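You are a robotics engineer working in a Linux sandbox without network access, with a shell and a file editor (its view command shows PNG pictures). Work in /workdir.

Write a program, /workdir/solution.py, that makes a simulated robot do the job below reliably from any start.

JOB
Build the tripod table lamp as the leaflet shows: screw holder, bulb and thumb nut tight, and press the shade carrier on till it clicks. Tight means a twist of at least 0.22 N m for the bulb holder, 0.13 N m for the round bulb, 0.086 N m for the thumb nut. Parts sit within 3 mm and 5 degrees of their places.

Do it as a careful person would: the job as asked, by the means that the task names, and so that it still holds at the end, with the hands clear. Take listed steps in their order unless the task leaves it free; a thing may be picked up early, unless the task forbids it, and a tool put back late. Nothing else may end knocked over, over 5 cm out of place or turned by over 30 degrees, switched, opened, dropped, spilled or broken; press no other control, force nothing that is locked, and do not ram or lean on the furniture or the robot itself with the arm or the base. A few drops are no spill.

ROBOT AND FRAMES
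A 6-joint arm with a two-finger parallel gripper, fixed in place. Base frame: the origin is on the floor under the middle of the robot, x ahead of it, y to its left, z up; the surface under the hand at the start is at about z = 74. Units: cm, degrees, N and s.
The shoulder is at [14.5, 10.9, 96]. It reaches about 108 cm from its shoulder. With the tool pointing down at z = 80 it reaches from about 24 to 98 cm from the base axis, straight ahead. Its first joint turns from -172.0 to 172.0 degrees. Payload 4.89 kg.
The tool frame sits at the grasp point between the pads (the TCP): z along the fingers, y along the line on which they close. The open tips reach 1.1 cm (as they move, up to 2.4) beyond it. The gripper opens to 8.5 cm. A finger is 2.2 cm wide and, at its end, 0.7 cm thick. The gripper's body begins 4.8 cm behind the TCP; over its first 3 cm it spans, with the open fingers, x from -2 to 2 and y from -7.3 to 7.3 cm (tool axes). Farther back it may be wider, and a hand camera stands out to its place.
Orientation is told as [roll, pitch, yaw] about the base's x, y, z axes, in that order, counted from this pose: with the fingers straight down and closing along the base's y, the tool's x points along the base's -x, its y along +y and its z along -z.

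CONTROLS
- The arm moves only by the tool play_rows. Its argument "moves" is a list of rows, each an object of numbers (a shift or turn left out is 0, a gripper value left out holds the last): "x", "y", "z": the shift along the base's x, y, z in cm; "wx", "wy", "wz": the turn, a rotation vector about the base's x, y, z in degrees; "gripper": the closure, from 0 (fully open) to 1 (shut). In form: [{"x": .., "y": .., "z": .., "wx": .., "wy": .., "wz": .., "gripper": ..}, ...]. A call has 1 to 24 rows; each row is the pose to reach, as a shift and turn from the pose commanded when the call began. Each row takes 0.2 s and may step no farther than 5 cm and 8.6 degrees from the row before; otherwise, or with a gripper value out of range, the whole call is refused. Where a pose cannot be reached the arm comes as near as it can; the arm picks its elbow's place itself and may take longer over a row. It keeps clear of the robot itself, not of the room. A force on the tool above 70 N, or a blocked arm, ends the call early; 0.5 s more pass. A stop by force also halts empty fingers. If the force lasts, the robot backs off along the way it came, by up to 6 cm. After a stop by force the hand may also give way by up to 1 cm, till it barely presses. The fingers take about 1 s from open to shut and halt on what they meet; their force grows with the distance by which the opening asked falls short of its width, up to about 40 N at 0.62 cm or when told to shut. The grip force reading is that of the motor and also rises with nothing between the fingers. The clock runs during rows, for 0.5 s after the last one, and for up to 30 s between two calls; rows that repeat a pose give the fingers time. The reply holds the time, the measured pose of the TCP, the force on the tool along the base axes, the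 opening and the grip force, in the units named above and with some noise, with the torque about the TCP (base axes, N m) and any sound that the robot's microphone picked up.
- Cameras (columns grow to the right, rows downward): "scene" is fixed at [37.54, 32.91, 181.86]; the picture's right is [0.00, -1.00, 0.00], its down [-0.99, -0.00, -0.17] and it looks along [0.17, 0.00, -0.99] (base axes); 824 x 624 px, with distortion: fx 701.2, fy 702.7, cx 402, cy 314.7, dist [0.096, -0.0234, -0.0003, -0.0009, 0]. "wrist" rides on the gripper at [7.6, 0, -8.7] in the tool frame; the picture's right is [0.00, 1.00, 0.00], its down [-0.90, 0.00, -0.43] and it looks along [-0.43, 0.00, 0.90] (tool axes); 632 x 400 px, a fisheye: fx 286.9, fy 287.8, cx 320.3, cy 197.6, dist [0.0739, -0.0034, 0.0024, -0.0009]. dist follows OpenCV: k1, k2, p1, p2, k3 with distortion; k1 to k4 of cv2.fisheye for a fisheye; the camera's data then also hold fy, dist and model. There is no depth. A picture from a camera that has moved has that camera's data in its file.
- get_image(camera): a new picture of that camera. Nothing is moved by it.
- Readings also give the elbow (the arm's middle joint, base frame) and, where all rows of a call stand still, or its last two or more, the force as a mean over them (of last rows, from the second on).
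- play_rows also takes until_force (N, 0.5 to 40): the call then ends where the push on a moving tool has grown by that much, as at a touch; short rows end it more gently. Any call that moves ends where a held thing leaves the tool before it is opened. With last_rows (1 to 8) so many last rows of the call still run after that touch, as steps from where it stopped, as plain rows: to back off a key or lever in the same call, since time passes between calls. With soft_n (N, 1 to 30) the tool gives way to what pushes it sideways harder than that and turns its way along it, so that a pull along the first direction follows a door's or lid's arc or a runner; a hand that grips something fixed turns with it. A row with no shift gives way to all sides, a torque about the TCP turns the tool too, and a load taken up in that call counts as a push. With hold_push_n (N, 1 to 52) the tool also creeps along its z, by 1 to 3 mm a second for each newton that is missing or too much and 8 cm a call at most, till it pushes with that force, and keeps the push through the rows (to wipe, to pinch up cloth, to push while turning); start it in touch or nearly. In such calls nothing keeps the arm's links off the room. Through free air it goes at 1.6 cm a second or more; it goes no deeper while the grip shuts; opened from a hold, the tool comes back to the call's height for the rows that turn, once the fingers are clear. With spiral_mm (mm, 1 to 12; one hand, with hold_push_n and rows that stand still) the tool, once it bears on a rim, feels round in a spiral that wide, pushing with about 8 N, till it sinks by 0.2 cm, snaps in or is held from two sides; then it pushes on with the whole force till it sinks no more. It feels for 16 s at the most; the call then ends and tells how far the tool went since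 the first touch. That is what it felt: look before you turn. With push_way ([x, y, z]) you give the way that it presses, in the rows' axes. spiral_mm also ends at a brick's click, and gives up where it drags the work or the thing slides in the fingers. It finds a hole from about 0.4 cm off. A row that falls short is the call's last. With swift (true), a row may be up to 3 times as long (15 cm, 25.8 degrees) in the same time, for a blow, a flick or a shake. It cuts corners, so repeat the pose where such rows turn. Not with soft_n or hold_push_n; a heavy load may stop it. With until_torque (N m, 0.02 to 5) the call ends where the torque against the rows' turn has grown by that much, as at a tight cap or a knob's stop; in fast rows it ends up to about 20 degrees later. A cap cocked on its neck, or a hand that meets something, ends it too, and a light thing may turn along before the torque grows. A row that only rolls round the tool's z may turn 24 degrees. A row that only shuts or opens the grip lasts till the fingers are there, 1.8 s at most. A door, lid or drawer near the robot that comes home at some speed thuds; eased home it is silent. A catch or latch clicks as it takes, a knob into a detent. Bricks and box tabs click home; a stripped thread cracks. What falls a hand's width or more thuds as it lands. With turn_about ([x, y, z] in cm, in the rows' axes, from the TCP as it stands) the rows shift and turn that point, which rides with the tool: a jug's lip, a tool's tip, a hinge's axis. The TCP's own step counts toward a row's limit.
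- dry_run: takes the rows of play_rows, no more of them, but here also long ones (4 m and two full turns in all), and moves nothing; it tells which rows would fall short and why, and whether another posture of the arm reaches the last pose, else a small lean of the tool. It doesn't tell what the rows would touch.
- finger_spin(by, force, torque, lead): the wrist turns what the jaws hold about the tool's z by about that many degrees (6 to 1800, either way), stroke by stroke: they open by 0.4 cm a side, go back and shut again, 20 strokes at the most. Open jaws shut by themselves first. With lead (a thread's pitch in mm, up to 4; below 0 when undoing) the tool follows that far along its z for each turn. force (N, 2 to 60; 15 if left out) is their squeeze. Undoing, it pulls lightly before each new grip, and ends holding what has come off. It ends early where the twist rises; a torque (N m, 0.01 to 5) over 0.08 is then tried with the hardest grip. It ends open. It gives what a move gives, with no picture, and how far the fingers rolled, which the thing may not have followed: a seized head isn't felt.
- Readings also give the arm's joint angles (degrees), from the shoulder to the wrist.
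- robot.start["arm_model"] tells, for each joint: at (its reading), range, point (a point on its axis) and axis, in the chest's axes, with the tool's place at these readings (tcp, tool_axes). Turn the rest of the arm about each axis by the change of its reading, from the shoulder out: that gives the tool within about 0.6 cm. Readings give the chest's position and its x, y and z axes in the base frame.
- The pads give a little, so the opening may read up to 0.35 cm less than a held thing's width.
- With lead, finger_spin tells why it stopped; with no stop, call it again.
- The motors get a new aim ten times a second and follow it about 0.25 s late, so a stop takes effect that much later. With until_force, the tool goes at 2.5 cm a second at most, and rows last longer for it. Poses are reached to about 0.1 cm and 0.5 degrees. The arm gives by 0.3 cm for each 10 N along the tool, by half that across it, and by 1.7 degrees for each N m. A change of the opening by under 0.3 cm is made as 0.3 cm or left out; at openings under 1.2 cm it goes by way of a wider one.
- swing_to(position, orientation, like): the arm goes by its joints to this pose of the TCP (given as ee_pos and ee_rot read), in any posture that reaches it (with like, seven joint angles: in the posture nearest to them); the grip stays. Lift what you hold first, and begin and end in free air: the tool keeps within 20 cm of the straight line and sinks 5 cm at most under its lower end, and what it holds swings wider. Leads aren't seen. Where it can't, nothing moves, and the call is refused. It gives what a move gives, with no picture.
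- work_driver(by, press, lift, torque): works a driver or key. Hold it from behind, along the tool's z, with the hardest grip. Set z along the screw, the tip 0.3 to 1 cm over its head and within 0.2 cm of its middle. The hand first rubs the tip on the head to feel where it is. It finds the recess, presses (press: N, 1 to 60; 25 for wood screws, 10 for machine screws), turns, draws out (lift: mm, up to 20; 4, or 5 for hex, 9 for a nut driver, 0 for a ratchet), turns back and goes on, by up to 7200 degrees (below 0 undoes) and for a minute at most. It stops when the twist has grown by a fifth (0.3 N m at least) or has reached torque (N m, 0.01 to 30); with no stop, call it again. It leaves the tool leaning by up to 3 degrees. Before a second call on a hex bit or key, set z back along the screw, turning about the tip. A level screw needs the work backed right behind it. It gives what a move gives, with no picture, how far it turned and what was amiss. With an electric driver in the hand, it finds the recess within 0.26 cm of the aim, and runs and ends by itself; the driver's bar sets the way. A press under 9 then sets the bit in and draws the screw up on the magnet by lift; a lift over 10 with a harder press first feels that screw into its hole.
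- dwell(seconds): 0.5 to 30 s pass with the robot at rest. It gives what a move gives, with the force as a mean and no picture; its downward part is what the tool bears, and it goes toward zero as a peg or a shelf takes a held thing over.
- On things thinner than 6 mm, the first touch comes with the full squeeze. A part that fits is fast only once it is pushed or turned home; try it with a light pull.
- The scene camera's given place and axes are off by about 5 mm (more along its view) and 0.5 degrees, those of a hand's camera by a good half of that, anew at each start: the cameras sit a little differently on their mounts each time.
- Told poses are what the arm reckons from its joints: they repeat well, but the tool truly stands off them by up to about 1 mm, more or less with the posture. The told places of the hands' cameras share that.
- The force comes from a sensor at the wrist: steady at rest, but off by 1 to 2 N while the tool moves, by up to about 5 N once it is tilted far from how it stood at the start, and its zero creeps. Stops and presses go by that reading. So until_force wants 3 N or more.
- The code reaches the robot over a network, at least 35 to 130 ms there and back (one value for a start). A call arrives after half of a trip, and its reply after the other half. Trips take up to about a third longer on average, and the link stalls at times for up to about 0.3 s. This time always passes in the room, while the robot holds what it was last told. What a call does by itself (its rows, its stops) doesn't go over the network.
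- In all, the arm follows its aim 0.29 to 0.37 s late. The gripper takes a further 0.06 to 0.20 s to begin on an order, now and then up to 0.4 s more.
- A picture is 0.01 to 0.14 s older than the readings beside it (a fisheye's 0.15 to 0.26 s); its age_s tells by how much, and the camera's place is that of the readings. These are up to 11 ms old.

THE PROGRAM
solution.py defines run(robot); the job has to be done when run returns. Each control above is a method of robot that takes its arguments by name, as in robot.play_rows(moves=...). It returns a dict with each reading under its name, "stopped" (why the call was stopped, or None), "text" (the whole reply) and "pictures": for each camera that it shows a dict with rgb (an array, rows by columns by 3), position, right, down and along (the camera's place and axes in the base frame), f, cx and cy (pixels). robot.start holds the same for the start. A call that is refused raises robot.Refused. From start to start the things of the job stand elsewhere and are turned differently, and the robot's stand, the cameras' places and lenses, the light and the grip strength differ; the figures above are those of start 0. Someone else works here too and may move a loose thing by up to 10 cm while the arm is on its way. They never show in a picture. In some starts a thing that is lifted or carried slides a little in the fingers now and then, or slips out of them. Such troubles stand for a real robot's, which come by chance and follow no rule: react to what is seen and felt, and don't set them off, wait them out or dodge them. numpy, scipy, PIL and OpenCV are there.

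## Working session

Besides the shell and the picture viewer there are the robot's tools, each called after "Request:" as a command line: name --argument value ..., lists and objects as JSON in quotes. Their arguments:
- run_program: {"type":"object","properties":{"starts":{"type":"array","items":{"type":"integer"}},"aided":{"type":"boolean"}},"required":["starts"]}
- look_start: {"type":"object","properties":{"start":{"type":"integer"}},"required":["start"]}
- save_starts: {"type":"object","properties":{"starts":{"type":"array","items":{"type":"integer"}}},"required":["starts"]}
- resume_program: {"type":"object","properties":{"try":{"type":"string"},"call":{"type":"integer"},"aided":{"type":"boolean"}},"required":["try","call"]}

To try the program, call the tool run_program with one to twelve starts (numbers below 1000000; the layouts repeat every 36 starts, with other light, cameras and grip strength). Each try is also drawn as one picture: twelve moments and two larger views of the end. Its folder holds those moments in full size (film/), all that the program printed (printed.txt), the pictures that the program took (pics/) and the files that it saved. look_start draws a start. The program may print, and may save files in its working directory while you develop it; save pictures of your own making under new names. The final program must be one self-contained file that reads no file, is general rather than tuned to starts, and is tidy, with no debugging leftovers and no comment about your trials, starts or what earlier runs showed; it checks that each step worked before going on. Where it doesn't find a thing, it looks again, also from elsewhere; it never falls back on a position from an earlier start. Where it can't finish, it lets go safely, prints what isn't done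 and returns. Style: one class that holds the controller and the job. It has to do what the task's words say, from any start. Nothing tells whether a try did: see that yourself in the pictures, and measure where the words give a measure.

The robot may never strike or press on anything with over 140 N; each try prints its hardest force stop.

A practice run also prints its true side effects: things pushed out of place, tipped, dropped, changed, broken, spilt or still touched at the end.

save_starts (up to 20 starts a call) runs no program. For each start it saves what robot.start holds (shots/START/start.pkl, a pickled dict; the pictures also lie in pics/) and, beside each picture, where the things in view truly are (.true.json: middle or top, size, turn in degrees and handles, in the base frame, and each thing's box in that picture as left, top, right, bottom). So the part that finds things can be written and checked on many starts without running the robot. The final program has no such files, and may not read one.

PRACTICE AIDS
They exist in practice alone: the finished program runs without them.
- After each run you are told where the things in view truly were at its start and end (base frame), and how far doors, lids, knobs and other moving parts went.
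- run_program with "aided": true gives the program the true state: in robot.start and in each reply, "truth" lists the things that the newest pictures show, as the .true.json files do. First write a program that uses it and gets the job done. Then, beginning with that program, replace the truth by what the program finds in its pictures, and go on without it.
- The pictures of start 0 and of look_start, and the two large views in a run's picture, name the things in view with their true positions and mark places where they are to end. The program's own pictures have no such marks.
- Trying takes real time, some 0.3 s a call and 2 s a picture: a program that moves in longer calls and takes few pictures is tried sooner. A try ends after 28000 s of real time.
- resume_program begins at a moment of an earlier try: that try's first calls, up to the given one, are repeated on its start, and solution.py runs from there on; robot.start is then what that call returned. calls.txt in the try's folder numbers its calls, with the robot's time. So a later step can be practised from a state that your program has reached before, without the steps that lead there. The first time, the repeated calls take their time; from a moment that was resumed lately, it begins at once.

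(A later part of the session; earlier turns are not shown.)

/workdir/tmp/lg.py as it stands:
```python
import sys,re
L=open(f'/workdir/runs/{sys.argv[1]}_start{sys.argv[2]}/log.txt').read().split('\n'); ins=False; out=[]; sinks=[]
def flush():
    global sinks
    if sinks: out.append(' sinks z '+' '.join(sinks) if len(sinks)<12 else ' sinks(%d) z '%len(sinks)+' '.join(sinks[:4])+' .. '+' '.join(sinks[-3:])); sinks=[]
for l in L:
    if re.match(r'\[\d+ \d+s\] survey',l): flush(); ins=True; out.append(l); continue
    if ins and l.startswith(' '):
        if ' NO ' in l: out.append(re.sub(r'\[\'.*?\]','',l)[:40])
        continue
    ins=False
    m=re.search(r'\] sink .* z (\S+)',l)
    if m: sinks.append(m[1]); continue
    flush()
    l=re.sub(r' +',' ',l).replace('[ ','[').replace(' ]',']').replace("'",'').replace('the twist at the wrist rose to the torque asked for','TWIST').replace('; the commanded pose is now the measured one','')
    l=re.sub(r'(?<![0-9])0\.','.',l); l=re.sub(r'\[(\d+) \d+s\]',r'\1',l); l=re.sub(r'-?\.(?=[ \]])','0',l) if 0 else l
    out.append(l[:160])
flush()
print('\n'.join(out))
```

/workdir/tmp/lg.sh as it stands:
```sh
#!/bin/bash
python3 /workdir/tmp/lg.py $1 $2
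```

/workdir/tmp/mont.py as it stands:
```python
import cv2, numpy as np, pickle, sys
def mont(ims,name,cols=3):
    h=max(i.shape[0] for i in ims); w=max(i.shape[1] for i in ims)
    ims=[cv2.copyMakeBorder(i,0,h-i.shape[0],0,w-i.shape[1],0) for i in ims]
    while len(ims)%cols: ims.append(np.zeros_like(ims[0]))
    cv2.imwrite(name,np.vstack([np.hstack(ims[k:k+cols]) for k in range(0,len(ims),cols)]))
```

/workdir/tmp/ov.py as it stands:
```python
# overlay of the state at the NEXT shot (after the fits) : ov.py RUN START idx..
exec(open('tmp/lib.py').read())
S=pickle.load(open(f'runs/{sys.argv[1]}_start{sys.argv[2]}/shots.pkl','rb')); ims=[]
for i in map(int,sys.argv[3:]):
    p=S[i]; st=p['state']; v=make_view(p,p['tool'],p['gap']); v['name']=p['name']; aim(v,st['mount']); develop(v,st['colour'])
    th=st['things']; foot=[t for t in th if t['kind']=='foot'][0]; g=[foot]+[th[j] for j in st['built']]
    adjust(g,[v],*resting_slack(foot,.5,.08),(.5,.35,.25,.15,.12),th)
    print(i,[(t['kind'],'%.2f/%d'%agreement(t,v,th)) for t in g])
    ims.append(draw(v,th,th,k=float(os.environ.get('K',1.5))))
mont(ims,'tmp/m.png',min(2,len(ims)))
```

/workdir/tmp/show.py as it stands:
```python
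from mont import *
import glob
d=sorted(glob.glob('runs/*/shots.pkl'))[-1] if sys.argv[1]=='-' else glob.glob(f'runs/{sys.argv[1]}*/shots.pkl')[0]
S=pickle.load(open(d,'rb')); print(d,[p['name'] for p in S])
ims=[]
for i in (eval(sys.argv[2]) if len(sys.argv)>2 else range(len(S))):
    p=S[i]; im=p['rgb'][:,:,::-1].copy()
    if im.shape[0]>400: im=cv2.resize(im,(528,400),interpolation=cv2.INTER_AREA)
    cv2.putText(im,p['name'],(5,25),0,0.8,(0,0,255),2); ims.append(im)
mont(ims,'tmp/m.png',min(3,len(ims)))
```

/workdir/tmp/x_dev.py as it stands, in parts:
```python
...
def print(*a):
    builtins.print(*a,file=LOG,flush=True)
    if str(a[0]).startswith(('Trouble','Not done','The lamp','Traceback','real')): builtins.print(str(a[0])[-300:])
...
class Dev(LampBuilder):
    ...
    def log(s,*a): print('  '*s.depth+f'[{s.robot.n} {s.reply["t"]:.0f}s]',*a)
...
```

```bash
cd /workdir && tmp/lg.sh 040 28 | grep -v "pick \|insert \|held gap" | cut -c1-140 | sed -n '1,52p' | grep "leg \|sinks\|hub\|Trouble\|tip"; echo; tmp/lg.sh 040 12 | grep -v "pick \|insert \|held gap" | cut -c1-140 | sed -n '1,40p'
```

```text
 67 refit leg [20] OK .93 moved [-.03 -.07 . . -. .2] err [-.01 -.02 .03] tilt 90.0/90
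 79 hold leg 21 .80 -> .85 (83) in tool [-.05 -.02 .05 .13 .18 .32] err [.08 .16 .04] tilt .3/180
 sinks z 76.40
 86 tip rise -.01 22 .74 -> .74 (84) moved [.01 .05 -.01] err [.05 .19 -.03] tilt .4/180
 sinks z 76.24 74.99
 94 refit leg [23] OK .82 moved [.02 .08 .05 .35 -.45 2.04] err [.03 .17 .03] tilt .6/180
 98 refit leg [24] OK .92 moved [-. .06 . . -. .05] err [.07 .11 .03] tilt 90.0/90
 110 hold leg 25 .27 -> .70 (86) in tool [.06 .11 .07 .37 .08 .48] err [.15 .03 .01] tilt 179.7/0
 sinks z 76.39
 117 tip rise -.06 26 .64 -> .62 (92) moved [.01 -.05 -.07] err [.49 -.5 -.1] tilt 175.3/0
 sinks(18) z 76.37 76.27 76.34 76.30 .. 76.37 75.92 75.16
 198 refit leg [27] OK .64 moved [-.07 .06 .07 -.92 .26 -.33] err [.18 -.09 -.19] tilt 179.0/4
 220 refit leg [30] OK .91 moved [-.01 -.06 . -. -. .21] err [-.01 .01 .03] tilt 90.0/90
 233 hold leg 31 .62 -> .87 (72) in tool [-.02 -.06 .01 -. -.75 .01] err [-. .05 .03] tilt .7/180
 sinks z 76.45
 240 tip rise -.05 32 .74 -> .75 (80) moved [-.07 .03 -.04] err [-.15 .17 -.08] tilt 1.0/179
 sinks(33) z 76.35 76.38 76.37 76.40 .. 76.37 76.22 74.98
 392 refit leg [33] OK .76 moved [-.13 .01 -.01 .58 .06 -.75] err [.02 .07 .01] tilt .6/180
 sinks z 76.08
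 414 tip rise -.08 36 .72 -> .75 (86) moved [.04 -.02 -.01] err [.18 .14 .01] tilt .6/2
 sinks z 74.53
423 fit hub
 427 refit hub [38] OK .84 moved [-.01 -.02 . . . .] err [.01 .11 .] tilt .0/0
 438 hold hub 39 .61 -> .64 (117) in tool [-. . -.03 -.01 -.06 -.] err [.08 .06 .04] tilt .1/1
 sinks(40) z 88.10 87.96 88.00 87.90 .. 89.01 88.98 89.01
Trouble: the hub doesnt go on.
645 fit hub
 649 hold hub 53 .59 -> .62 (117) in tool [.03 .03 -.05 -.02 -.08 .] err [-.01 .1 .04] tilt .3/1
 sinks(41) z 88.00 87.91 88.30 87.94 .. 89.04 89.04 89.04
Trouble: the hub doesnt go on.

[0 0s] survey
Trouble: the foot isnt where it was seen.
[61 108s] survey
124 fit_leg
 124 carry_foot 1.3
 129 refit foot [40] OK .97 moved [-.01 -.01 .02 . . .01] err [.02 -.15 -.05] tilt .0/0 yaw .1
 143 refit foot [41] OK .97 moved [.05 -.11 .02 . . -2.26] err [-.04 -.12 -.05] tilt .0/0 yaw -.1
 147 refit leg [42] OK .96 moved [-.07 -.03 . -. -. .14] err [.02 -.14 .03] tilt 90.0/90
 159 refit foot [43] OK .89 moved [-.06 -.06 .03 . . -.16] err [-.09 -.18 -.02] tilt .0/0 yaw -.2
 159 hold leg 43 .79 -> .94 (79) in tool [.16 -.02 -.04 -.24 -.76 .23] err [.04 -.08 .03] tilt .5/180
 sinks z 77.00
 165 refit foot [44] OK .85 moved [-.01 .01 -.02 . . .02] err [-.1 -.17 -.04] tilt .0/0 yaw -.2
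 165 tip rise -.64 44 .58 -> .63 (93) moved [-.44 2.21 -.63] err [-.21 .76 -.21] tilt 10.9/178
 sinks(58) z 76.07 76.07 76.09 76.09 .. 76.05 76.05 76.05
Trouble: the leg doesnt go on.
[341 575s] survey
383 fit_leg
 387 refit foot [59] OK .88 moved [-.01 .07 -.04 . . .03] err [.03 -.03 -.01] tilt .0/0 yaw -.0
 387 hold leg 59 .47 -> .76 (99) in tool [.09 -.02 -.4 -.28 14.99 .25] err [.09 -.05 .04] tilt 13.8/164
 sinks z 76.46
 394 refit foot [60] OK .84 moved [-.02 -.01 .01 . . -.01] err [. -.04 -.] tilt .0/0 yaw -.0
 394 tip rise -.07 60 .65 -> .66 (101) moved [-.04 -.01 -.07] err [-.03 -.13 -.04] tilt .2/178
 sinks(17) z 76.33 76.29 76.35 76.38 .. 76.36 76.05 74.97
 471 refit leg [61] OK .84 moved [.36 -.03 .01 -.17 .34 .49] err [.22 -.05 .] tilt .4/179
471 fit_leg
Trouble: no free way for the arm.
[472 780s] survey
Trouble: too few places to look from.
[472 780s] survey
Trouble: too few places to look from.
[472 780s] survey
Trouble: too few places to look from.
[472 780s] survey
Trouble: too few places to look from.
[472 780s] survey
Trouble: too few places to look from.
[472 780s] survey
Trouble: too few places to look from.
472 withdraw
Trouble: no free way for the arm.
```

```bash
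cd /workdir && for s in 33 23 34 24; do echo "== $s"; tmp/lg.sh 040 $s | grep  "sinks\|hold \|Trouble\|short\|stop, \|pick \|held gap" | sed 's/stopped in row/row/; s/cost.*//; s/ err .* tilt/ tilt/; s/F \[.*//' | cut -c1-110 | head -${N:-44}; done; grep -h "short, left" runs/040*/log.txt | cut -c1-330
```

```text
== 33
 60 pick leg [62. 57. 75.] 
 73 held gap 1.22 
 74 short, left [-25.38 15.9 -2.16 66.7 105.95 -115.6] q [32.8 43.2 90.4 166.7 75.8 141.5] 
Trouble: the leg slipped out of the fingers.
 118 pick leg [53. 72. 75.] 
 130 held gap 1.22 
 135 hold leg 36 .38 -> .69 (76) in tool [-.02 .12 .05 .7 -.21 .28] tilt .6/180
 sinks z 76.37
 sinks(21) z 76.19 76.21 76.22 76.21 .. 76.67 75.49 75.27
 236 pick leg [65. 63. 75.] 
 248 held gap 1.22 
 253 hold leg 40 .33 -> .51 (69) in tool [-.01 .09 .02 .02 -.13 -.07] tilt .5/180
 sinks z 76.38
 sinks(33) z 76.35 76.34 76.28 76.35 .. 76.31 76.32 76.25
Trouble: the leg doesnt go on.
 463 hold leg 56 .42 -> .51 (75) in tool [.1 .03 .03 .34 .47 -.39] tilt .4/173
 sinks z 76.43
 sinks(33) z 76.28 76.28 76.25 76.27 .. 76.22 76.26 76.23
Trouble: the leg doesnt go on.
 664 hold leg 72 .50 -> .63 (78) in tool [-.02 .05 .01 .11 .73 -.18] tilt .9/169
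 sinks z 76.44
 sinks(33) z 76.26 76.29 76.24 76.27 .. 76.64 76.67 76.65
Trouble: the leg doesnt go on.
 859 short, left [-.04 -.02 -.11 .15 .12 -.04] q [44.7 51.8 77.1 105.3 28.3 -90.8] 
Trouble: the leg slipped out of the fingers.
 902 pick foot [32. 78. 74.] 
 913 held gap .93 
 920 pick leg [58. 66. 75.] 
 932 held gap 1.22 
 938 hold leg 105 .41 -> .66 (68) in tool [-.06 .09 . .08 -.69 -.13] tilt 1.0/179
 sinks z 76.38
 sinks z 76.27 75.15 74.97
Trouble: the leg cant be reached.
Trouble: the leg cant be reached.
Trouble: the leg cant be reached.
Trouble: the leg cant be reached.
Trouble: the leg cant be reached.
Trouble: the leg cant be reached.
Trouble: the leg cant be reached.
== 23
 61 pick leg [73. 49. 75.] 
Trouble: the leg isnt where it was.
 108 pick leg [62. 59. 75.] 
 121 held gap 1.18 
 126 hold leg 35 .56 -> .73 (89) in tool [.14 .07 .11 .54 1.66 .26] tilt 1.3/178
 sinks z 76.53
 sinks z 76.25 75.74 74.96
 145 pick foot [46. 68. 74.] 
 155 held gap .93 
 162 pick leg [68. 54. 75.] 
 174 short, left [.02 -.01 -.04 . . .] q [26.9 49.9 80.5 154. 71.5 143.3] 
Trouble: the leg slipped out of the fingers.
 218 pick leg [68. 54. 75.] 
 230 held gap 1.18 
 235 hold leg 56 .47 -> .69 (76) in tool [-.08 .07 .05 .07 .01 -.05] tilt .5/180
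 sinks z 76.43
 sinks(16) z 76.36 76.31 76.37 76.37 .. 76.37 76.37 74.97
Trouble: the leg cant be reached.
Trouble: the leg cant be reached.
Trouble: the leg cant be reached.
 438 pick leg [71. 41. 75.] 
 450 held gap 1.18 
 453 hold leg 99 .84 -> .96 (111) in tool [-.01 .04 -.02 -.07 .46 -.1] tilt 89.4/90
 459 pick foot [46. 69. 74.] 
 469 held gap .96 
 476 pick leg [64. 50. 75.] 
 486 held gap 1.18 
 491 hold leg 104 .70 -> .79 (79) in tool [-.08 .04 .16 .09 1.71 -.04] tilt 178.7/1
 sinks z 76.43
 sinks z 76.37 76.28 76.38 76.40 76.32 76.34 76.34 76.38 76.40 75.20 75.00
 552 pick bulb [80. 55. 75.] 
 561 held gap 3.81 
 564 hold bulb 108 .66 -> .81 (101) in tool [-.07 .05 .03 .16 -.75 .54] tilt 78.1/79
 570 pick bulb [82. 57. 75.] 
 579 held gap 3.77 
 584 hold bulb 111 .79 -> .81 (82) in tool [-.04 -.01 .06 .06 -.15 -.04] tilt .4/3
 sinks z 76.09
 sinks z 74.63 74.62
 602 pick foot [46. 69. 74.] 
 613 held gap .93 
 620 pick hub [53. 38. 74.] 
 631 held gap 5.51 
 635 hold hub 117 .52 -> .65 (115) in tool [.05 .08 . -. .02 .] tilt .3/0
 sinks z 87.00
== 34
 63 pick leg [45. 59. 75.] 
 75 held gap 1.2 
 79 hold leg 22 .86 -> .89 (78) in tool [-.02 .01 .04 .68 .14 .35] tilt 179.7/0
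 sinks z 76.32
 sinks z 76.28 74.94
 98 pick foot [31. 68. 74.] 
 106 held gap .97 
 113 pick leg [52. 55. 75.] 
 125 held gap 1.2 
 130 hold leg 28 .57 -> .86 (87) in tool [.08 -.06 .09 .03 1.09 .45] tilt 1.2/179
 sinks z 76.43
 sinks z 76.37 76.21 74.95
 151 pick foot [31. 68. 74.] 
 161 held gap .92 
 168 pick leg [60. 52. 75.] 
 178 short, left [.03 .02 .22 -.09 .05 .1] q [37.1 60.8 44.8 78.2 102.8 -22.3] 
Trouble: the leg slipped out of the fingers.
 218 pick leg [60. 51. 75.] 
 231 held gap 1.2 
 232 short, left [-29.47 13.71 -10.26 -11.86 95. -59.18] q [29.2 39.5 79.3 143.2 71.6 146.] 
Trouble: the leg slipped out of the fingers.
 276 pick foot [32. 68. 74.] 
 285 held gap .92 
 292 pick leg [69. 60. 75.] 
 304 held gap 1.2 
 309 hold leg 65 .73 -> .95 (74) in tool [.13 -.05 .11 .12 .24 -.12] tilt .3/180
 sinks z 76.35
 sinks z 76.23 76.27 74.95
 334 pick hub [36. 35. 74.] 
 345 held gap 5.57 
 349 hold hub 69 .57 -> .67 (119) in tool [.02 -.06 -.05 -. .02 -.] tilt .3/1
 sinks z 87.01
 361 pick holder [32. 46. 74.] 
 372 held gap 4.44 
 376 hold holder 72 .73 -> .91 (113) in tool [.12 -.04 -.09 .02 . -.] tilt .2/0
 sinks z 90.27
 sinks z 89.49
 429 pick bulb [45. 34. 74.] 
 440 held gap 3.68 
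 444 hold bulb 75 .24 -> .88 (78) in tool [-.01 .18 -.88 -2.39 -1.66 .08] tilt 3.0/3
 sinks z 92.69
 sinks z 91.89
 515 pick carrier [7. 67. 77.] 
 527 held gap 5.47 
== 24
Trouble: the foot isnt where it was seen.
 122 pick leg [72. 54. 75.] 
 134 held gap 1.2 
 139 hold leg 41 .53 -> .86 (77) in tool [.02 .07 .04 .72 -.31 .45] tilt .7/180
 sinks z 76.43
 sinks z 76.31 76.30 76.43 76.39 76.28 76.34 76.30 76.43 76.41 75.02
 190 pick leg [60. 66. 75.] 
 202 held gap 1.2 
 207 hold leg 45 .80 -> .83 (85) in tool [-.05 .01 .07 .5 .43 .29] tilt .3/180
 sinks z 76.44
 sinks z 76.43 76.45 76.46 76.45 76.43 76.46 76.46 76.43 76.45 76.22 75.02
 260 pick foot [49. 68. 74.] 
 270 held gap .92 
 277 pick leg [69. 62. 75.] 
 288 held gap 1.2 
 294 hold leg 51 .70 -> .78 (64) in tool [-.02 .04 .08 .2 .22 -.23] tilt .3/180
 sinks z 76.45
 sinks(17) z 76.42 76.41 76.40 76.41 .. 76.41 76.22 75.01
 378 pick bulb [89. 66. 74.] 
 390 held gap 3.76 
 393 hold bulb 55 .64 -> .79 (63) in tool [-.12 .07 .13 -.07 .16 -.03] tilt 71.1/74
 399 pick bulb [88. 68. 74.] 
 409 held gap 3.68 
 413 hold bulb 58 .54 -> .91 (59) in tool [-.11 .1 .11 -.01 .57 -.04] tilt .3/4
 sinks z 76.18
 sinks z 74.57 74.56
 431 pick foot [49. 68. 74.] 
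 440 held gap .96 
 447 pick hub [38. 65. 74.] 
 458 held gap 5.48 
 462 hold hub 64 .47 -> .59 (114) in tool [.08 .08 -.04 -.01 -.06 .] tilt .1/0
 sinks z 87.02
 475 pick holder [44. 49. 74.] 
 486 held gap 4.44 
 490 hold holder 67 .77 -> .91 (110) in tool [.09 .07 -.08 .02 .04 .] tilt .2/0
 sinks z 90.32
 sinks z 89.46
 556 pick bulb [64. 44. 74.] 
 567 held gap 3.68 
 571 hold bulb 70 .60 -> .72 (93) in tool [. .05 -.07 .23 -.32 .] tilt .1/0
 sinks z 92.59
 sinks z 91.92
 623 pick carrier [20. 55. 77.] 
 632 held gap 5.48 
    [174 354s] short, left [ 0.02 -0.01 -0.04  0.    0.    0.  ] q [ 26.9  49.9  80.5 154.   71.5 143.3] F [0.9, 0.0, -2.0] T [0.07, 0.05, 0.08] t: 353.6
    [657 1171s] short, left [ 2.13 15.    1.82  0.21  0.08 14.8 ] q [ 39.6  22.9  92.7 115.5  90.2  -0.7] F [-0.1, 0.0, -0.3] T [0.01, -0.03, -0.02] t: 1170.6
    [74 153s] short, left [ -25.38   15.9    -2.16   66.7   105.95 -115.6 ] q [ 32.8  43.2  90.4 166.7  75.8 141.5] F [3.1, 2.0, 0.2] T [-0.24, 0.4, 0.16] t: 153.4
    [859 1340s] short, left [-0.04 -0.02 -0.11  0.15  0.12 -0.04] q [ 44.7  51.8  77.1 105.3  28.3 -90.8] F [3.8, 0.1, 0.0] T [-0.03, 0.22, 0.24] t: 1340.0
    [178 321s] short, left [ 0.03  0.02  0.22 -0.09  0.05  0.1 ] q [ 37.1  60.8  44.8  78.2 102.8 -22.3] F [1.2, 0.5, -0.1] T [-0.05, 0.17, -0.08] t: 320.8
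    [232 429s] short, left [-29.47  13.71 -10.26 -11.86  95.   -59.18] q [ 29.2  39.5  79.3 143.2  71.6 146. ] F [-1.9, -0.6, -0.8] T [0.12, -0.25, -0.08] t: 428.8
```

```bash
cd /workdir && cat > tmp/sk.py <<'E'
import re,sys,glob
for d in sorted(glob.glob(f'runs/{sys.argv[1]}_start*')):
    cur=None; out=[]
    for l in open(d+'/log.txt'):
        if 'insert leg' in l or re.search(r'\] (insert|survey|fit)',l):
            if cur and len(cur)>1: print(d[-7:],*cur)
            cur=[] if 'insert leg' in l else None
        m=re.search(r'\] sink .* z (\S+) F (.*)',l)
        if m and cur is not None: cur.append(int(round((76.4-float(m[1]))*100)))
E
python3 tmp/sk.py 040; python3 tmp/show.py 040_start24 "[45,46,51,52]"; python3 - <<'E'
import cv2
im=cv2.imread('/workdir/tmp/m.png'); print(im.shape)
E
K=1.5 python3 tmp/ov.py 040 24 51 52
```

```text
start12 -60 33 33 31 31 32 32 24 32 31 31 28 32 31 32 14 33 33 32 31 36 34 30 31 33 32 26 36 33 33 34 33 35 35 -1 35 34 13 36 35 14 34 34 8 36 36 10 36 36 -17 35 34 13 35 35 35 35 35 35
start12 -6 7 11 5 2 5 5 4 6 5 10 4 6 13 4 4 35 143
start23 -13 15 66 144
start23 -3 4 9 3 3 3 9 5 3 1 15 3 5 12 3 3 143
start23 -3 3 12 2 0 8 6 6 2 0 120 140
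start24 -3 9 10 -3 1 12 6 10 -3 -1 138
start24 -4 -3 -5 -6 -5 -3 -6 -6 -3 -5 18 138
start24 -5 -2 -1 0 -1 -2 -2 -4 -1 -2 7 -3 1 9 -3 -1 18 139
start28 0 16 141
start28 1 3 13 6 10 2 3 6 5 3 62 99 4 17 14 4 3 48 124
start28 -5 5 2 3 0 3 1 2 2 2 2 2 2 2 1 3 0 1 2 1 4 3 3 2 9 12 1 3 0 2 2 3 18 142
start33 3 21 19 18 19 -18 -12 -20 -12 -21 -18 -23 -28 -18 -23 -21 -18 -23 -15 -27 91 113
start33 2 5 6 12 5 8 5 8 7 15 6 15 5 7 8 16 6 16 3 8 6 6 7 8 8 8 9 19 7 10 8 9 8 15
start33 -3 12 12 15 13 12 12 6 13 14 15 15 12 10 14 16 13 15 6 16 9 15 8 9 11 12 8 19 6 15 12 18 14 17
start33 -4 14 11 16 13 13 11 12 14 15 7 17 10 10 17 17 8 18 11 8 5 12 13 15 9 11 -18 -24 -27 -26 -16 -24 -27 -25
start33 2 13 125 143
start34 8 12 146
start34 -3 3 19 145
start34 5 17 13 145
runs/040_start24/shots.pkl ['0', '1', '2', '3', '4', '5', '6', '7', '8', '9', '10', '11', '12', '13', '14', '15', '16', '17', '18', '19', '20', '21', '22', '23', '24', '25', '26', '27', '28', '29', '30', '31', '32', '33', '34', '35', '36', '37', '38', '39', '40', '41', '42', '43', '44', '45', '46', '47', '48', '49', '50', '51', '52', '53', '54', '55', '56', '57', '58', '59', '60', '61', '62', '63', '64', '65', '66', '67', '68', '69', '70', '71', '72', '73', '74', '75', '76', '77', '78', '79', '80', '81', '82']
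(800, 1896, 3)
51 [('foot', '0.82/333'), ('leg', '0.58/83'), ('leg', '0.17/41')]
52 [('foot', '0.77/308'), ('leg', '0.55/69'), ('leg', '0.14/35')]
```

View /workdir/tmp/m.png

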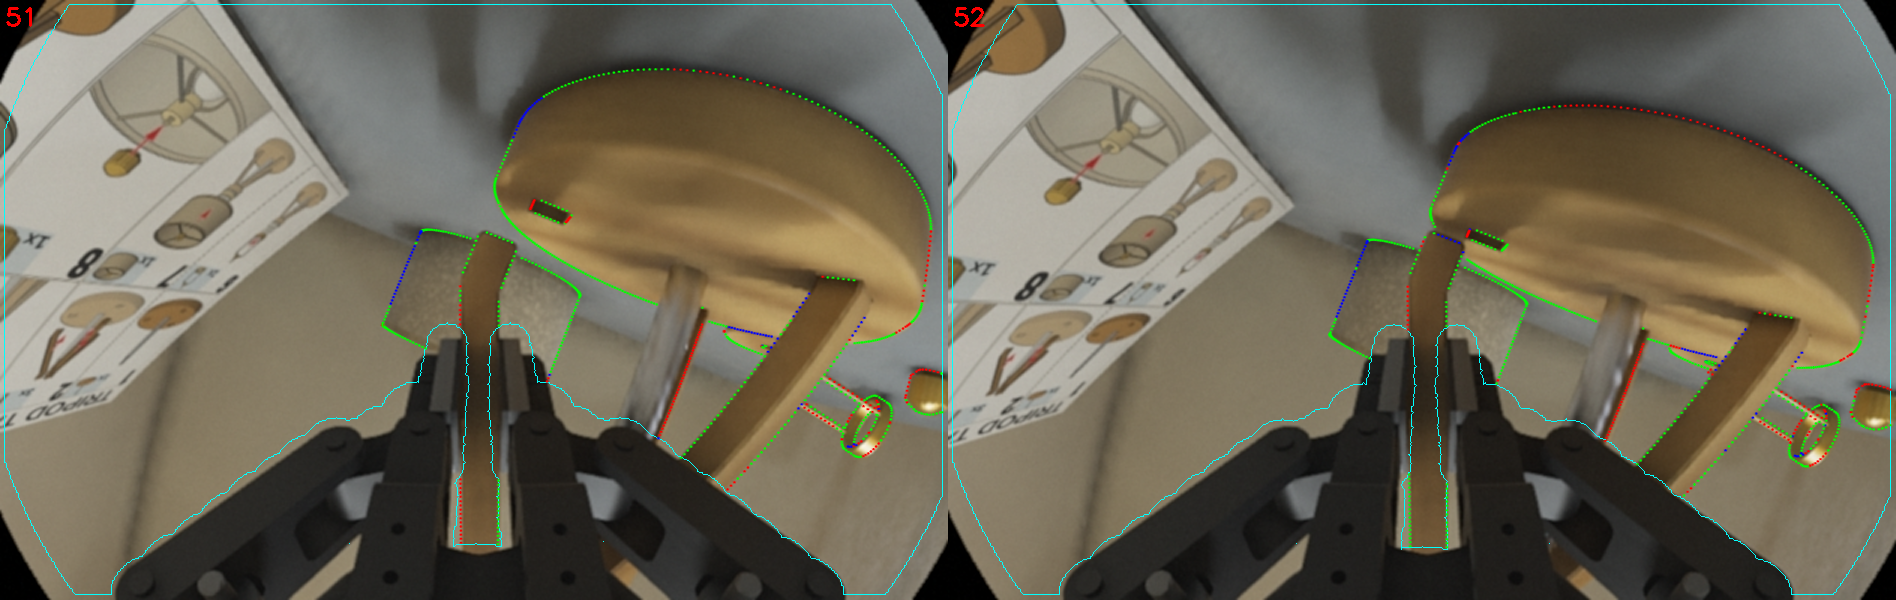

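```bash
cd /workdir && wc -l src/*.py && cat mk.sh && cat src/a_base.py src/b_shapes.py
```

```text
  102 src/a_base.py
  229 src/b_shapes.py
  399 src/c_vision.py
  164 src/d_arm.py
  122 src/e_grasps.py
  777 src/f_job.py
 1793 total
#!/bin/bash
# ./mk.sh [dev [extra files]] : builds solution.py
cd /workdir; S="src/a_base.py src/b_shapes.py src/c_vision.py src/d_arm.py src/e_grasps.py src/f_job.py"
if [ "$1" = dev ]; then shift; cat $S tmp/x_dev.py "$@" > solution.py; else cat $S > solution.py; fi
python3 -m py_compile solution.py && wc -l solution.py
import functools
import itertools
from types import SimpleNamespace

import cv2
import numpy as np
from scipy import ndimage
from scipy.sparse import csgraph
from scipy.spatial import KDTree
from scipy.spatial.distance import cdist
from scipy.spatial.transform import Rotation

X, Y, Z = np.eye(3)
TOOL_DOWN = np.diag([-1.0, 1.0, -1.0])


def remembered(function):
    """Keeps a function's results for arguments that are numbers or arrays."""
    results = {}

    def wrapper(*arguments):
        key = tuple((np.round(argument, 3) + 0.0).tobytes() for argument in arguments)
        if key not in results:
            results[key] = function(*arguments)
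        return results[key]
    return wrapper


# ---------------------------------------------------------------- geometry

def unit(v):
    v = np.asarray(v, float)
    return v / np.maximum(np.linalg.norm(v, axis=-1, keepdims=True), 1e-12)


def turn(axis, degrees):
    """Rotation matrix about an axis."""
    return cv2.Rodrigues(unit(axis) * np.radians(degrees))[0]


def frame(rot=np.eye(3), pos=(0, 0, 0)):
    """4 x 4 pose from a rotation matrix and a position."""
    pose = np.eye(4)
    pose[:3, :3], pose[:3, 3] = rot, pos
    return pose


def inverse(pose):
    return np.linalg.inv(pose)


def apply(pose, points):
    return np.asarray(points, float) @ pose[:3, :3].T + pose[:3, 3]


def shifted(pose, by):
    return frame(pose[:3, :3], pose[:3, 3] + by)


def twist(six):
    """Pose from a shift in cm and a rotation vector in degrees."""
    return frame(cv2.Rodrigues(np.radians(np.asarray(six[3:], float)))[0], six[:3])


def difference(start, end):
    """Shift and rotation vector, along the base axes, that lead from one pose to another."""
    rot = Rotation.from_matrix(end[:3, :3] @ start[:3, :3].T)
    return np.r_[end[:3, 3] - start[:3, 3], rot.as_rotvec(degrees=True)]


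def alike(a, b, distance, degrees):
    way = difference(a, b)
    return np.linalg.norm(way[:3]) < distance and np.linalg.norm(way[3:]) < degrees


def moved(pose, six):
    return frame(twist(six)[:3, :3] @ pose[:3, :3], pose[:3, 3] + six[:3])


def heading(degrees):
    return np.array([np.cos(np.radians(degrees)), np.sin(np.radians(degrees)), 0.0])


def bearing(v):
    return np.degrees(np.arctan2(v[1], v[0]))


def angle(a, b):
    return np.degrees(np.arccos(np.clip(unit(a) @ unit(b), -1, 1)))


def wrap(degrees, period=360.0):
    return (degrees + period / 2) % period - period / 2


def spaced(a, b, step):
    """Evenly spaced points on a segment, its ends left out."""
    a, b = np.asarray(a, float), np.asarray(b, float)
    n = max(1, int(round(np.linalg.norm(b - a) / step)))
    return a + np.outer((np.arange(n) + 0.5) / n, b - a)


# ---------------------------------------------------------------- the parts
# A shape is a list of pieces (kind, surface, data). Round parts stand on their origin, z up.
# A surface weighs the two picture channels, lightness and warmth, in which its outline shows.

WOOD, BRASS, WHITE, BLUE = (0.2, 0.8), (0.3, 0.8), (1.3, 0.4), (0.4, 0.8)
CLOTH, HOLE, STEEL = (1.0, 1.6), (1.0, 0.0), None

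SOCKET_RADIUS, SOCKET_FLOOR, FOOT_TOP, ROD_TOP = 5.4, 1.0, 2.4, 16.2
LEG_HALF, LEG_OFFSET, LEG_KINK, LEG_WIDTH, LEG_THICK = 6.6, 1.98, 4.91, 0.65, 0.7
GLOBE_HEIGHT, GLOBE_RADIUS, STAND_FLOOR = 4.75, 1.95, 0.4
SADDLE_TOP, STUD_TOP, BOSS_BOTTOM, BOSS_TOP = 9.71, 11.95, 9.14, 10.58


def lathe(surface, *outline):
    """A round piece; its outline (radius, height) runs anticlockwise."""
    return "lathe", surface, np.array(outline, float)


def tube(surface, inner, outer, low, high):
    return lathe(surface, (inner, low), (outer, low), (outer, high), (inner, high))


def disc(surface, radius, height, low_bevel, high_bevel):
    return lathe(surface, (0, 0), (radius - low_bevel, 0), (radius, low_bevel), (radius, height - high_bevel),
                 (radius - high_bevel, height), (0, height))


def wire(surface, a, b, radius):
    return "wire", surface, np.array([[*a, radius], [*b, radius]], float)


def round_hole(radius, height):
    return "mark", HOLE, np.array([heading(a) * radius + Z * height for a in range(0, 360, 20)])


def socket_hole(degrees):
    corners = [(SOCKET_RADIUS + 0.66 * i, 0.76 * j, FOOT_TOP) for i, j in ((1, 1), (-1, 1), (-1, -1), (1, -1))]
    return "mark", HOLE, np.array(corners) @ turn(Z, degrees).T


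def leg_piece():
    half = np.array([(LEG_OFFSET - LEG_WIDTH, -LEG_KINK), (LEG_OFFSET - LEG_WIDTH, -LEG_HALF),
                     (LEG_OFFSET + LEG_WIDTH, -LEG_HALF), (LEG_OFFSET + LEG_WIDTH, -LEG_KINK)])
    return "prism", WOOD, np.vstack([half, -half])


def globe_outline():
    arc = np.radians(np.arange(-25, 90, 11.5))
    return [*zip(GLOBE_RADIUS * np.cos(arc), GLOBE_HEIGHT + GLOBE_RADIUS * np.sin(arc)),
            (0, GLOBE_HEIGHT + GLOBE_RADIUS)]


SHAPES = {
    "foot": [disc(WOOD, 7.51, FOOT_TOP, 0.13, 0.2), tube(STEEL, 0, 0.68, FOOT_TOP, 14.2), tube(STEEL, 0, 0.49, 14.2, ROD_TOP),
             socket_hole(0), socket_hole(120), socket_hole(240)],
    "leg": [leg_piece()],
    "hub": [disc(WOOD, 2.85, 2.0, 0.1, 0.19), round_hole(0.51, 2.0)],
    "holder": [lathe(WHITE, (0, 0), (2.77, 0), (2.8, 0.4), (2.22, 0.4), (2.22, 2.88), (2.13, 2.88), (2.13, 3.58), (0, 3.58)),
               round_hole(0.75, 3.5)],
    "stand": [tube(BLUE, 0, 2.4, 0, 2.0), round_hole(0.8, 2.0)],
    "bulb": [lathe(WHITE, (0, 1.48), (1.05, 1.48), (1.21, 2.7), (1.51, 3.46), *globe_outline()), tube(STEEL, 0, 0.55, 0, 1.48)],
    "carrier": [tube(BRASS, 2.33, 2.68, 0, 1.17), tube(BRASS, 0, 1.07, 8.95, SADDLE_TOP),
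                tube(BRASS, 0, 0.26, SADDLE_TOP, STUD_TOP),
                *(wire(BRASS, (2.64 * s, 0, 1.17), (2.64 * s, 0, 7.9), 0.19) for s in (1, -1)),
                *(wire(BRASS, (2.64 * s, 0, 7.9), (s, 0, 9.27), 0.19) for s in (1, -1))],
    "shade": [tube(BRASS, 0, 1.18, BOSS_BOTTOM, BOSS_TOP), round_hole(0.31, BOSS_TOP), tube(CLOTH, 8.54, 8.85, 0, 10.03),
              *(wire(BRASS, heading(a) * 1.3 + Z * 9.5, heading(a) * 8.3 + Z * 9.5, 0.17) for a in (0, 120, 240))],
    "nut": [lathe(BRASS, (0, 0), (0.95, 0), (1.3, 0.4), (1.3, 1.73), (1.13, 1.97), (0.53, 2.3), (0, 2.4))],
}

# How a part can rest on the table: its pose there, and the turn after which it looks the same.
UPRIGHT = frame()
RESTS = {
    "foot": [(UPRIGHT, 0)],
    "leg": [(frame(turn(X, 90 * s), Z * 0.73), 180) for s in (1, -1)],
    "hub": [(UPRIGHT, 0)],
    "holder": [(UPRIGHT, 0)],
    "stand": [(UPRIGHT, 0)],
    "bulb": [(frame(turn(Y, 73.5), Z * 0.53), 360)],
    "carrier": [*((frame(turn(Y, 101) @ turn(Z, 90 + roll), Z * 2.9), 360) for roll in (14, -14)),
                (frame(turn(Y, 90), Z * 2.75), 360), (UPRIGHT, 180)],
    "shade": [(UPRIGHT, 120)],
    "nut": [(UPRIGHT, 0)],
}


def polygon_distance(corners, points):
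    """Signed distance of points in a plane from a polygon."""
    edge = np.roll(corners, -1, 0) - corners
    u, v = points[:, :1] - corners[:, 0], points[:, 1:] - corners[:, 1]
    t = np.clip((u * edge[:, 0] + v * edge[:, 1]) / (edge ** 2).sum(1), 0, 1)
    nearest = np.sqrt(((u - t * edge[:, 0]) ** 2 + (v - t * edge[:, 1]) ** 2).min(1))
    crossed = ((v >= 0) != (v >= edge[:, 1])) & ((u * edge[:, 1] < v * edge[:, 0]) == (edge[:, 1] > 0))
    return np.where(crossed.sum(1) % 2, -nearest, nearest)


def shape_distance(shape, points):
    """Signed distance of points, given in the shape's own frame."""
    nearest = np.full(len(points), np.inf)
    for kind, _, data in shape:
        if kind == "lathe":
            d = polygon_distance(data, np.c_[np.hypot(points[:, 0], points[:, 1]), points[:, 2]])
        elif kind == "prism":
            a, b = polygon_distance(data, points[:, ::2]), abs(points[:, 1]) - LEG_THICK
            d = np.hypot(np.maximum(a, 0), np.maximum(b, 0)) + np.minimum(np.maximum(a, b), 0)
        elif kind == "wire":
            p, run = points - data[0, :3], data[1, :3] - data[0, :3]
            d = np.linalg.norm(p - np.outer(np.clip(p @ run / (run @ run), 0, 1), run), axis=1) - data[0, 3]
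        else:
            continue
        nearest = np.minimum(nearest, d)
    return nearest


@functools.lru_cache(maxsize=None)
def part_box(kind):
    """Middle and half size of the box round a part."""
    corners = []
    for piece, _, data in SHAPES[kind]:
        for side in (1, -1):
            if piece == "lathe":
                corners += [(side * r, side * r, z) for r, z in data]
            elif piece == "prism":
                corners += [(x, side * LEG_THICK, z) for x, z in data]
            elif piece == "wire":
                corners += [end[:3] + side * end[3] for end in data]
    low, high = np.min(corners, 0), np.max(corners, 0)
    return (high + low) / 2, (high - low) / 2 + 0.15


@functools.lru_cache(maxsize=None)
def part_spheres(kind):
    """Spheres that cover a part, in its own frame."""
    middle, half = part_box(kind)
    step = max(0.7, np.median(half) / 6)
    axes = [m + step * np.arange(-(h // step) - 1, h // step + 1.5) for m, h in zip(middle, half)]
    cells = np.stack(np.meshgrid(*axes), -1).reshape(-1, 3)
    outside = np.maximum(shape_distance(SHAPES[kind], cells), 0)
    return np.c_[cells, 0.65 * step - 0.7 * outside][outside < 0.45 * step]


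def part(kind, pose):
    return dict(kind=kind, pose=pose)


def lies(thing):
    return thing["pose"][2, 2] < 0.9


def centre(thing):
    return apply(thing["pose"], part_box(thing["kind"])[0])


def tip(thing):
    """The middle of an upright part's lower end."""
    end = np.sign(thing["pose"][2, 2]) * np.array([LEG_OFFSET, 0, -LEG_HALF])
    return apply(thing["pose"], end * (thing["kind"] == "leg"))


def placed_spheres(thing):
    spheres = part_spheres(thing["kind"])
    return np.c_[apply(thing["pose"], spheres[:, :3]), spheres[:, 3]]


def part_distance(thing, points, within):
    """Distance of points from a part; beyond `within` it is only a lower bound."""
    middle, half = part_box(thing["kind"])
    local = apply(inverse(thing["pose"]), points)
    d = np.linalg.norm(np.maximum(abs(local - middle) - half, 0), axis=1)
    near = d <= within
    if near.any():
        d[near] = shape_distance(SHAPES[thing["kind"]], local[near])
    return d


def lathe_contour(outline, eye, step):
    """Points and tangents of a round piece's silhouette."""
    radius, towards = max(np.hypot(*eye[:2]), 1e-6), np.arctan2(eye[1], eye[0])
    edges = unit(np.roll(outline, -1, 0) - outline)
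    normals = edges[:, ::-1] * [1, -1]
    for i, (corner, normal, before) in enumerate(zip(outline, normals, np.roll(normals, 1, 0))):
        if normal[0] > 0.05:
            r, z = spaced(corner, outline[(i + 1) % len(outline)], step).T
            cosine = (r - normal[1] * (eye[2] - z) / normal[0]) / radius
            r, z, cosine = (v[abs(cosine) < 0.97] for v in (r, z, cosine))
            for around in (towards + np.arccos(cosine), towards - np.arccos(cosine)):
                out = np.c_[np.cos(around), np.sin(around), 0 * around]
                points = out * r[:, None] + Z * z[:, None]
                yield points, np.cross(out * normal[0] + Z * normal[1], points - eye)
        if corner[0] > 0.2 and before[0] * normal[1] > before[1] * normal[0]:
            around = np.linspace(0, 2 * np.pi, max(12, int(6.3 * corner[0] / step)), endpoint=False)
            sight = np.c_[radius * np.cos(around - towards) - corner[0], np.full(len(around), eye[2] - corner[1])]
            around = around[(sight @ normal) * (sight @ before) < 0]
            yield (np.c_[corner[0] * np.cos(around), corner[0] * np.sin(around), np.full(len(around), corner[1])],
                   np.c_[-np.sin(around), np.cos(around), 0 * around])


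def piece_contour(kind, data, eye, step):
    """Points and tangents of the lines that a piece shows to an eye."""
    if kind == "lathe":
        yield from lathe_contour(data, eye, step)
    elif kind == "wire":
        run = data[1, :3] - data[0, :3]
        points = spaced(data[0, :3], data[1, :3], 1.5 * step)
        for side in (1, -1):
            yield points + side * data[0, 3] * unit(np.cross(run, points - eye)), points * 0 + run
    else:
        corners = data if kind == "mark" else np.insert(data, 1, 0, axis=1)
        for a, b in zip(corners, np.roll(corners, -1, 0)):
            trim = unit(b - a) * min(0.15, 0.2 * np.linalg.norm(b - a))
            points = spaced(a + trim, b - trim, step)
            if kind == "mark":
                yield points, points * 0 + b - a
                continue
            for side in (1, -1):
                if (side * eye[1] > LEG_THICK) != ((eye - a) @ np.cross(Y, b - a) > 0):
                    yield points + side * LEG_THICK * Y, points * 0 + b - a


def contour(thing, eye):
    """Points, tangents and channel weights of a part's outline, in its own frame."""
    step = max(0.15, np.linalg.norm(eye - centre(thing)) / 130)
    eye = apply(inverse(thing["pose"]), eye)
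    rows = np.vstack([np.c_[points, unit(tangents), np.tile(surface, (len(points), 1))]
                      for kind, surface, data in SHAPES[thing["kind"]] if surface
                      for points, tangents in piece_contour(kind, data, eye, step)])
    return rows[:, :3], rows[:, 3:6], rows[:, 6:]
```

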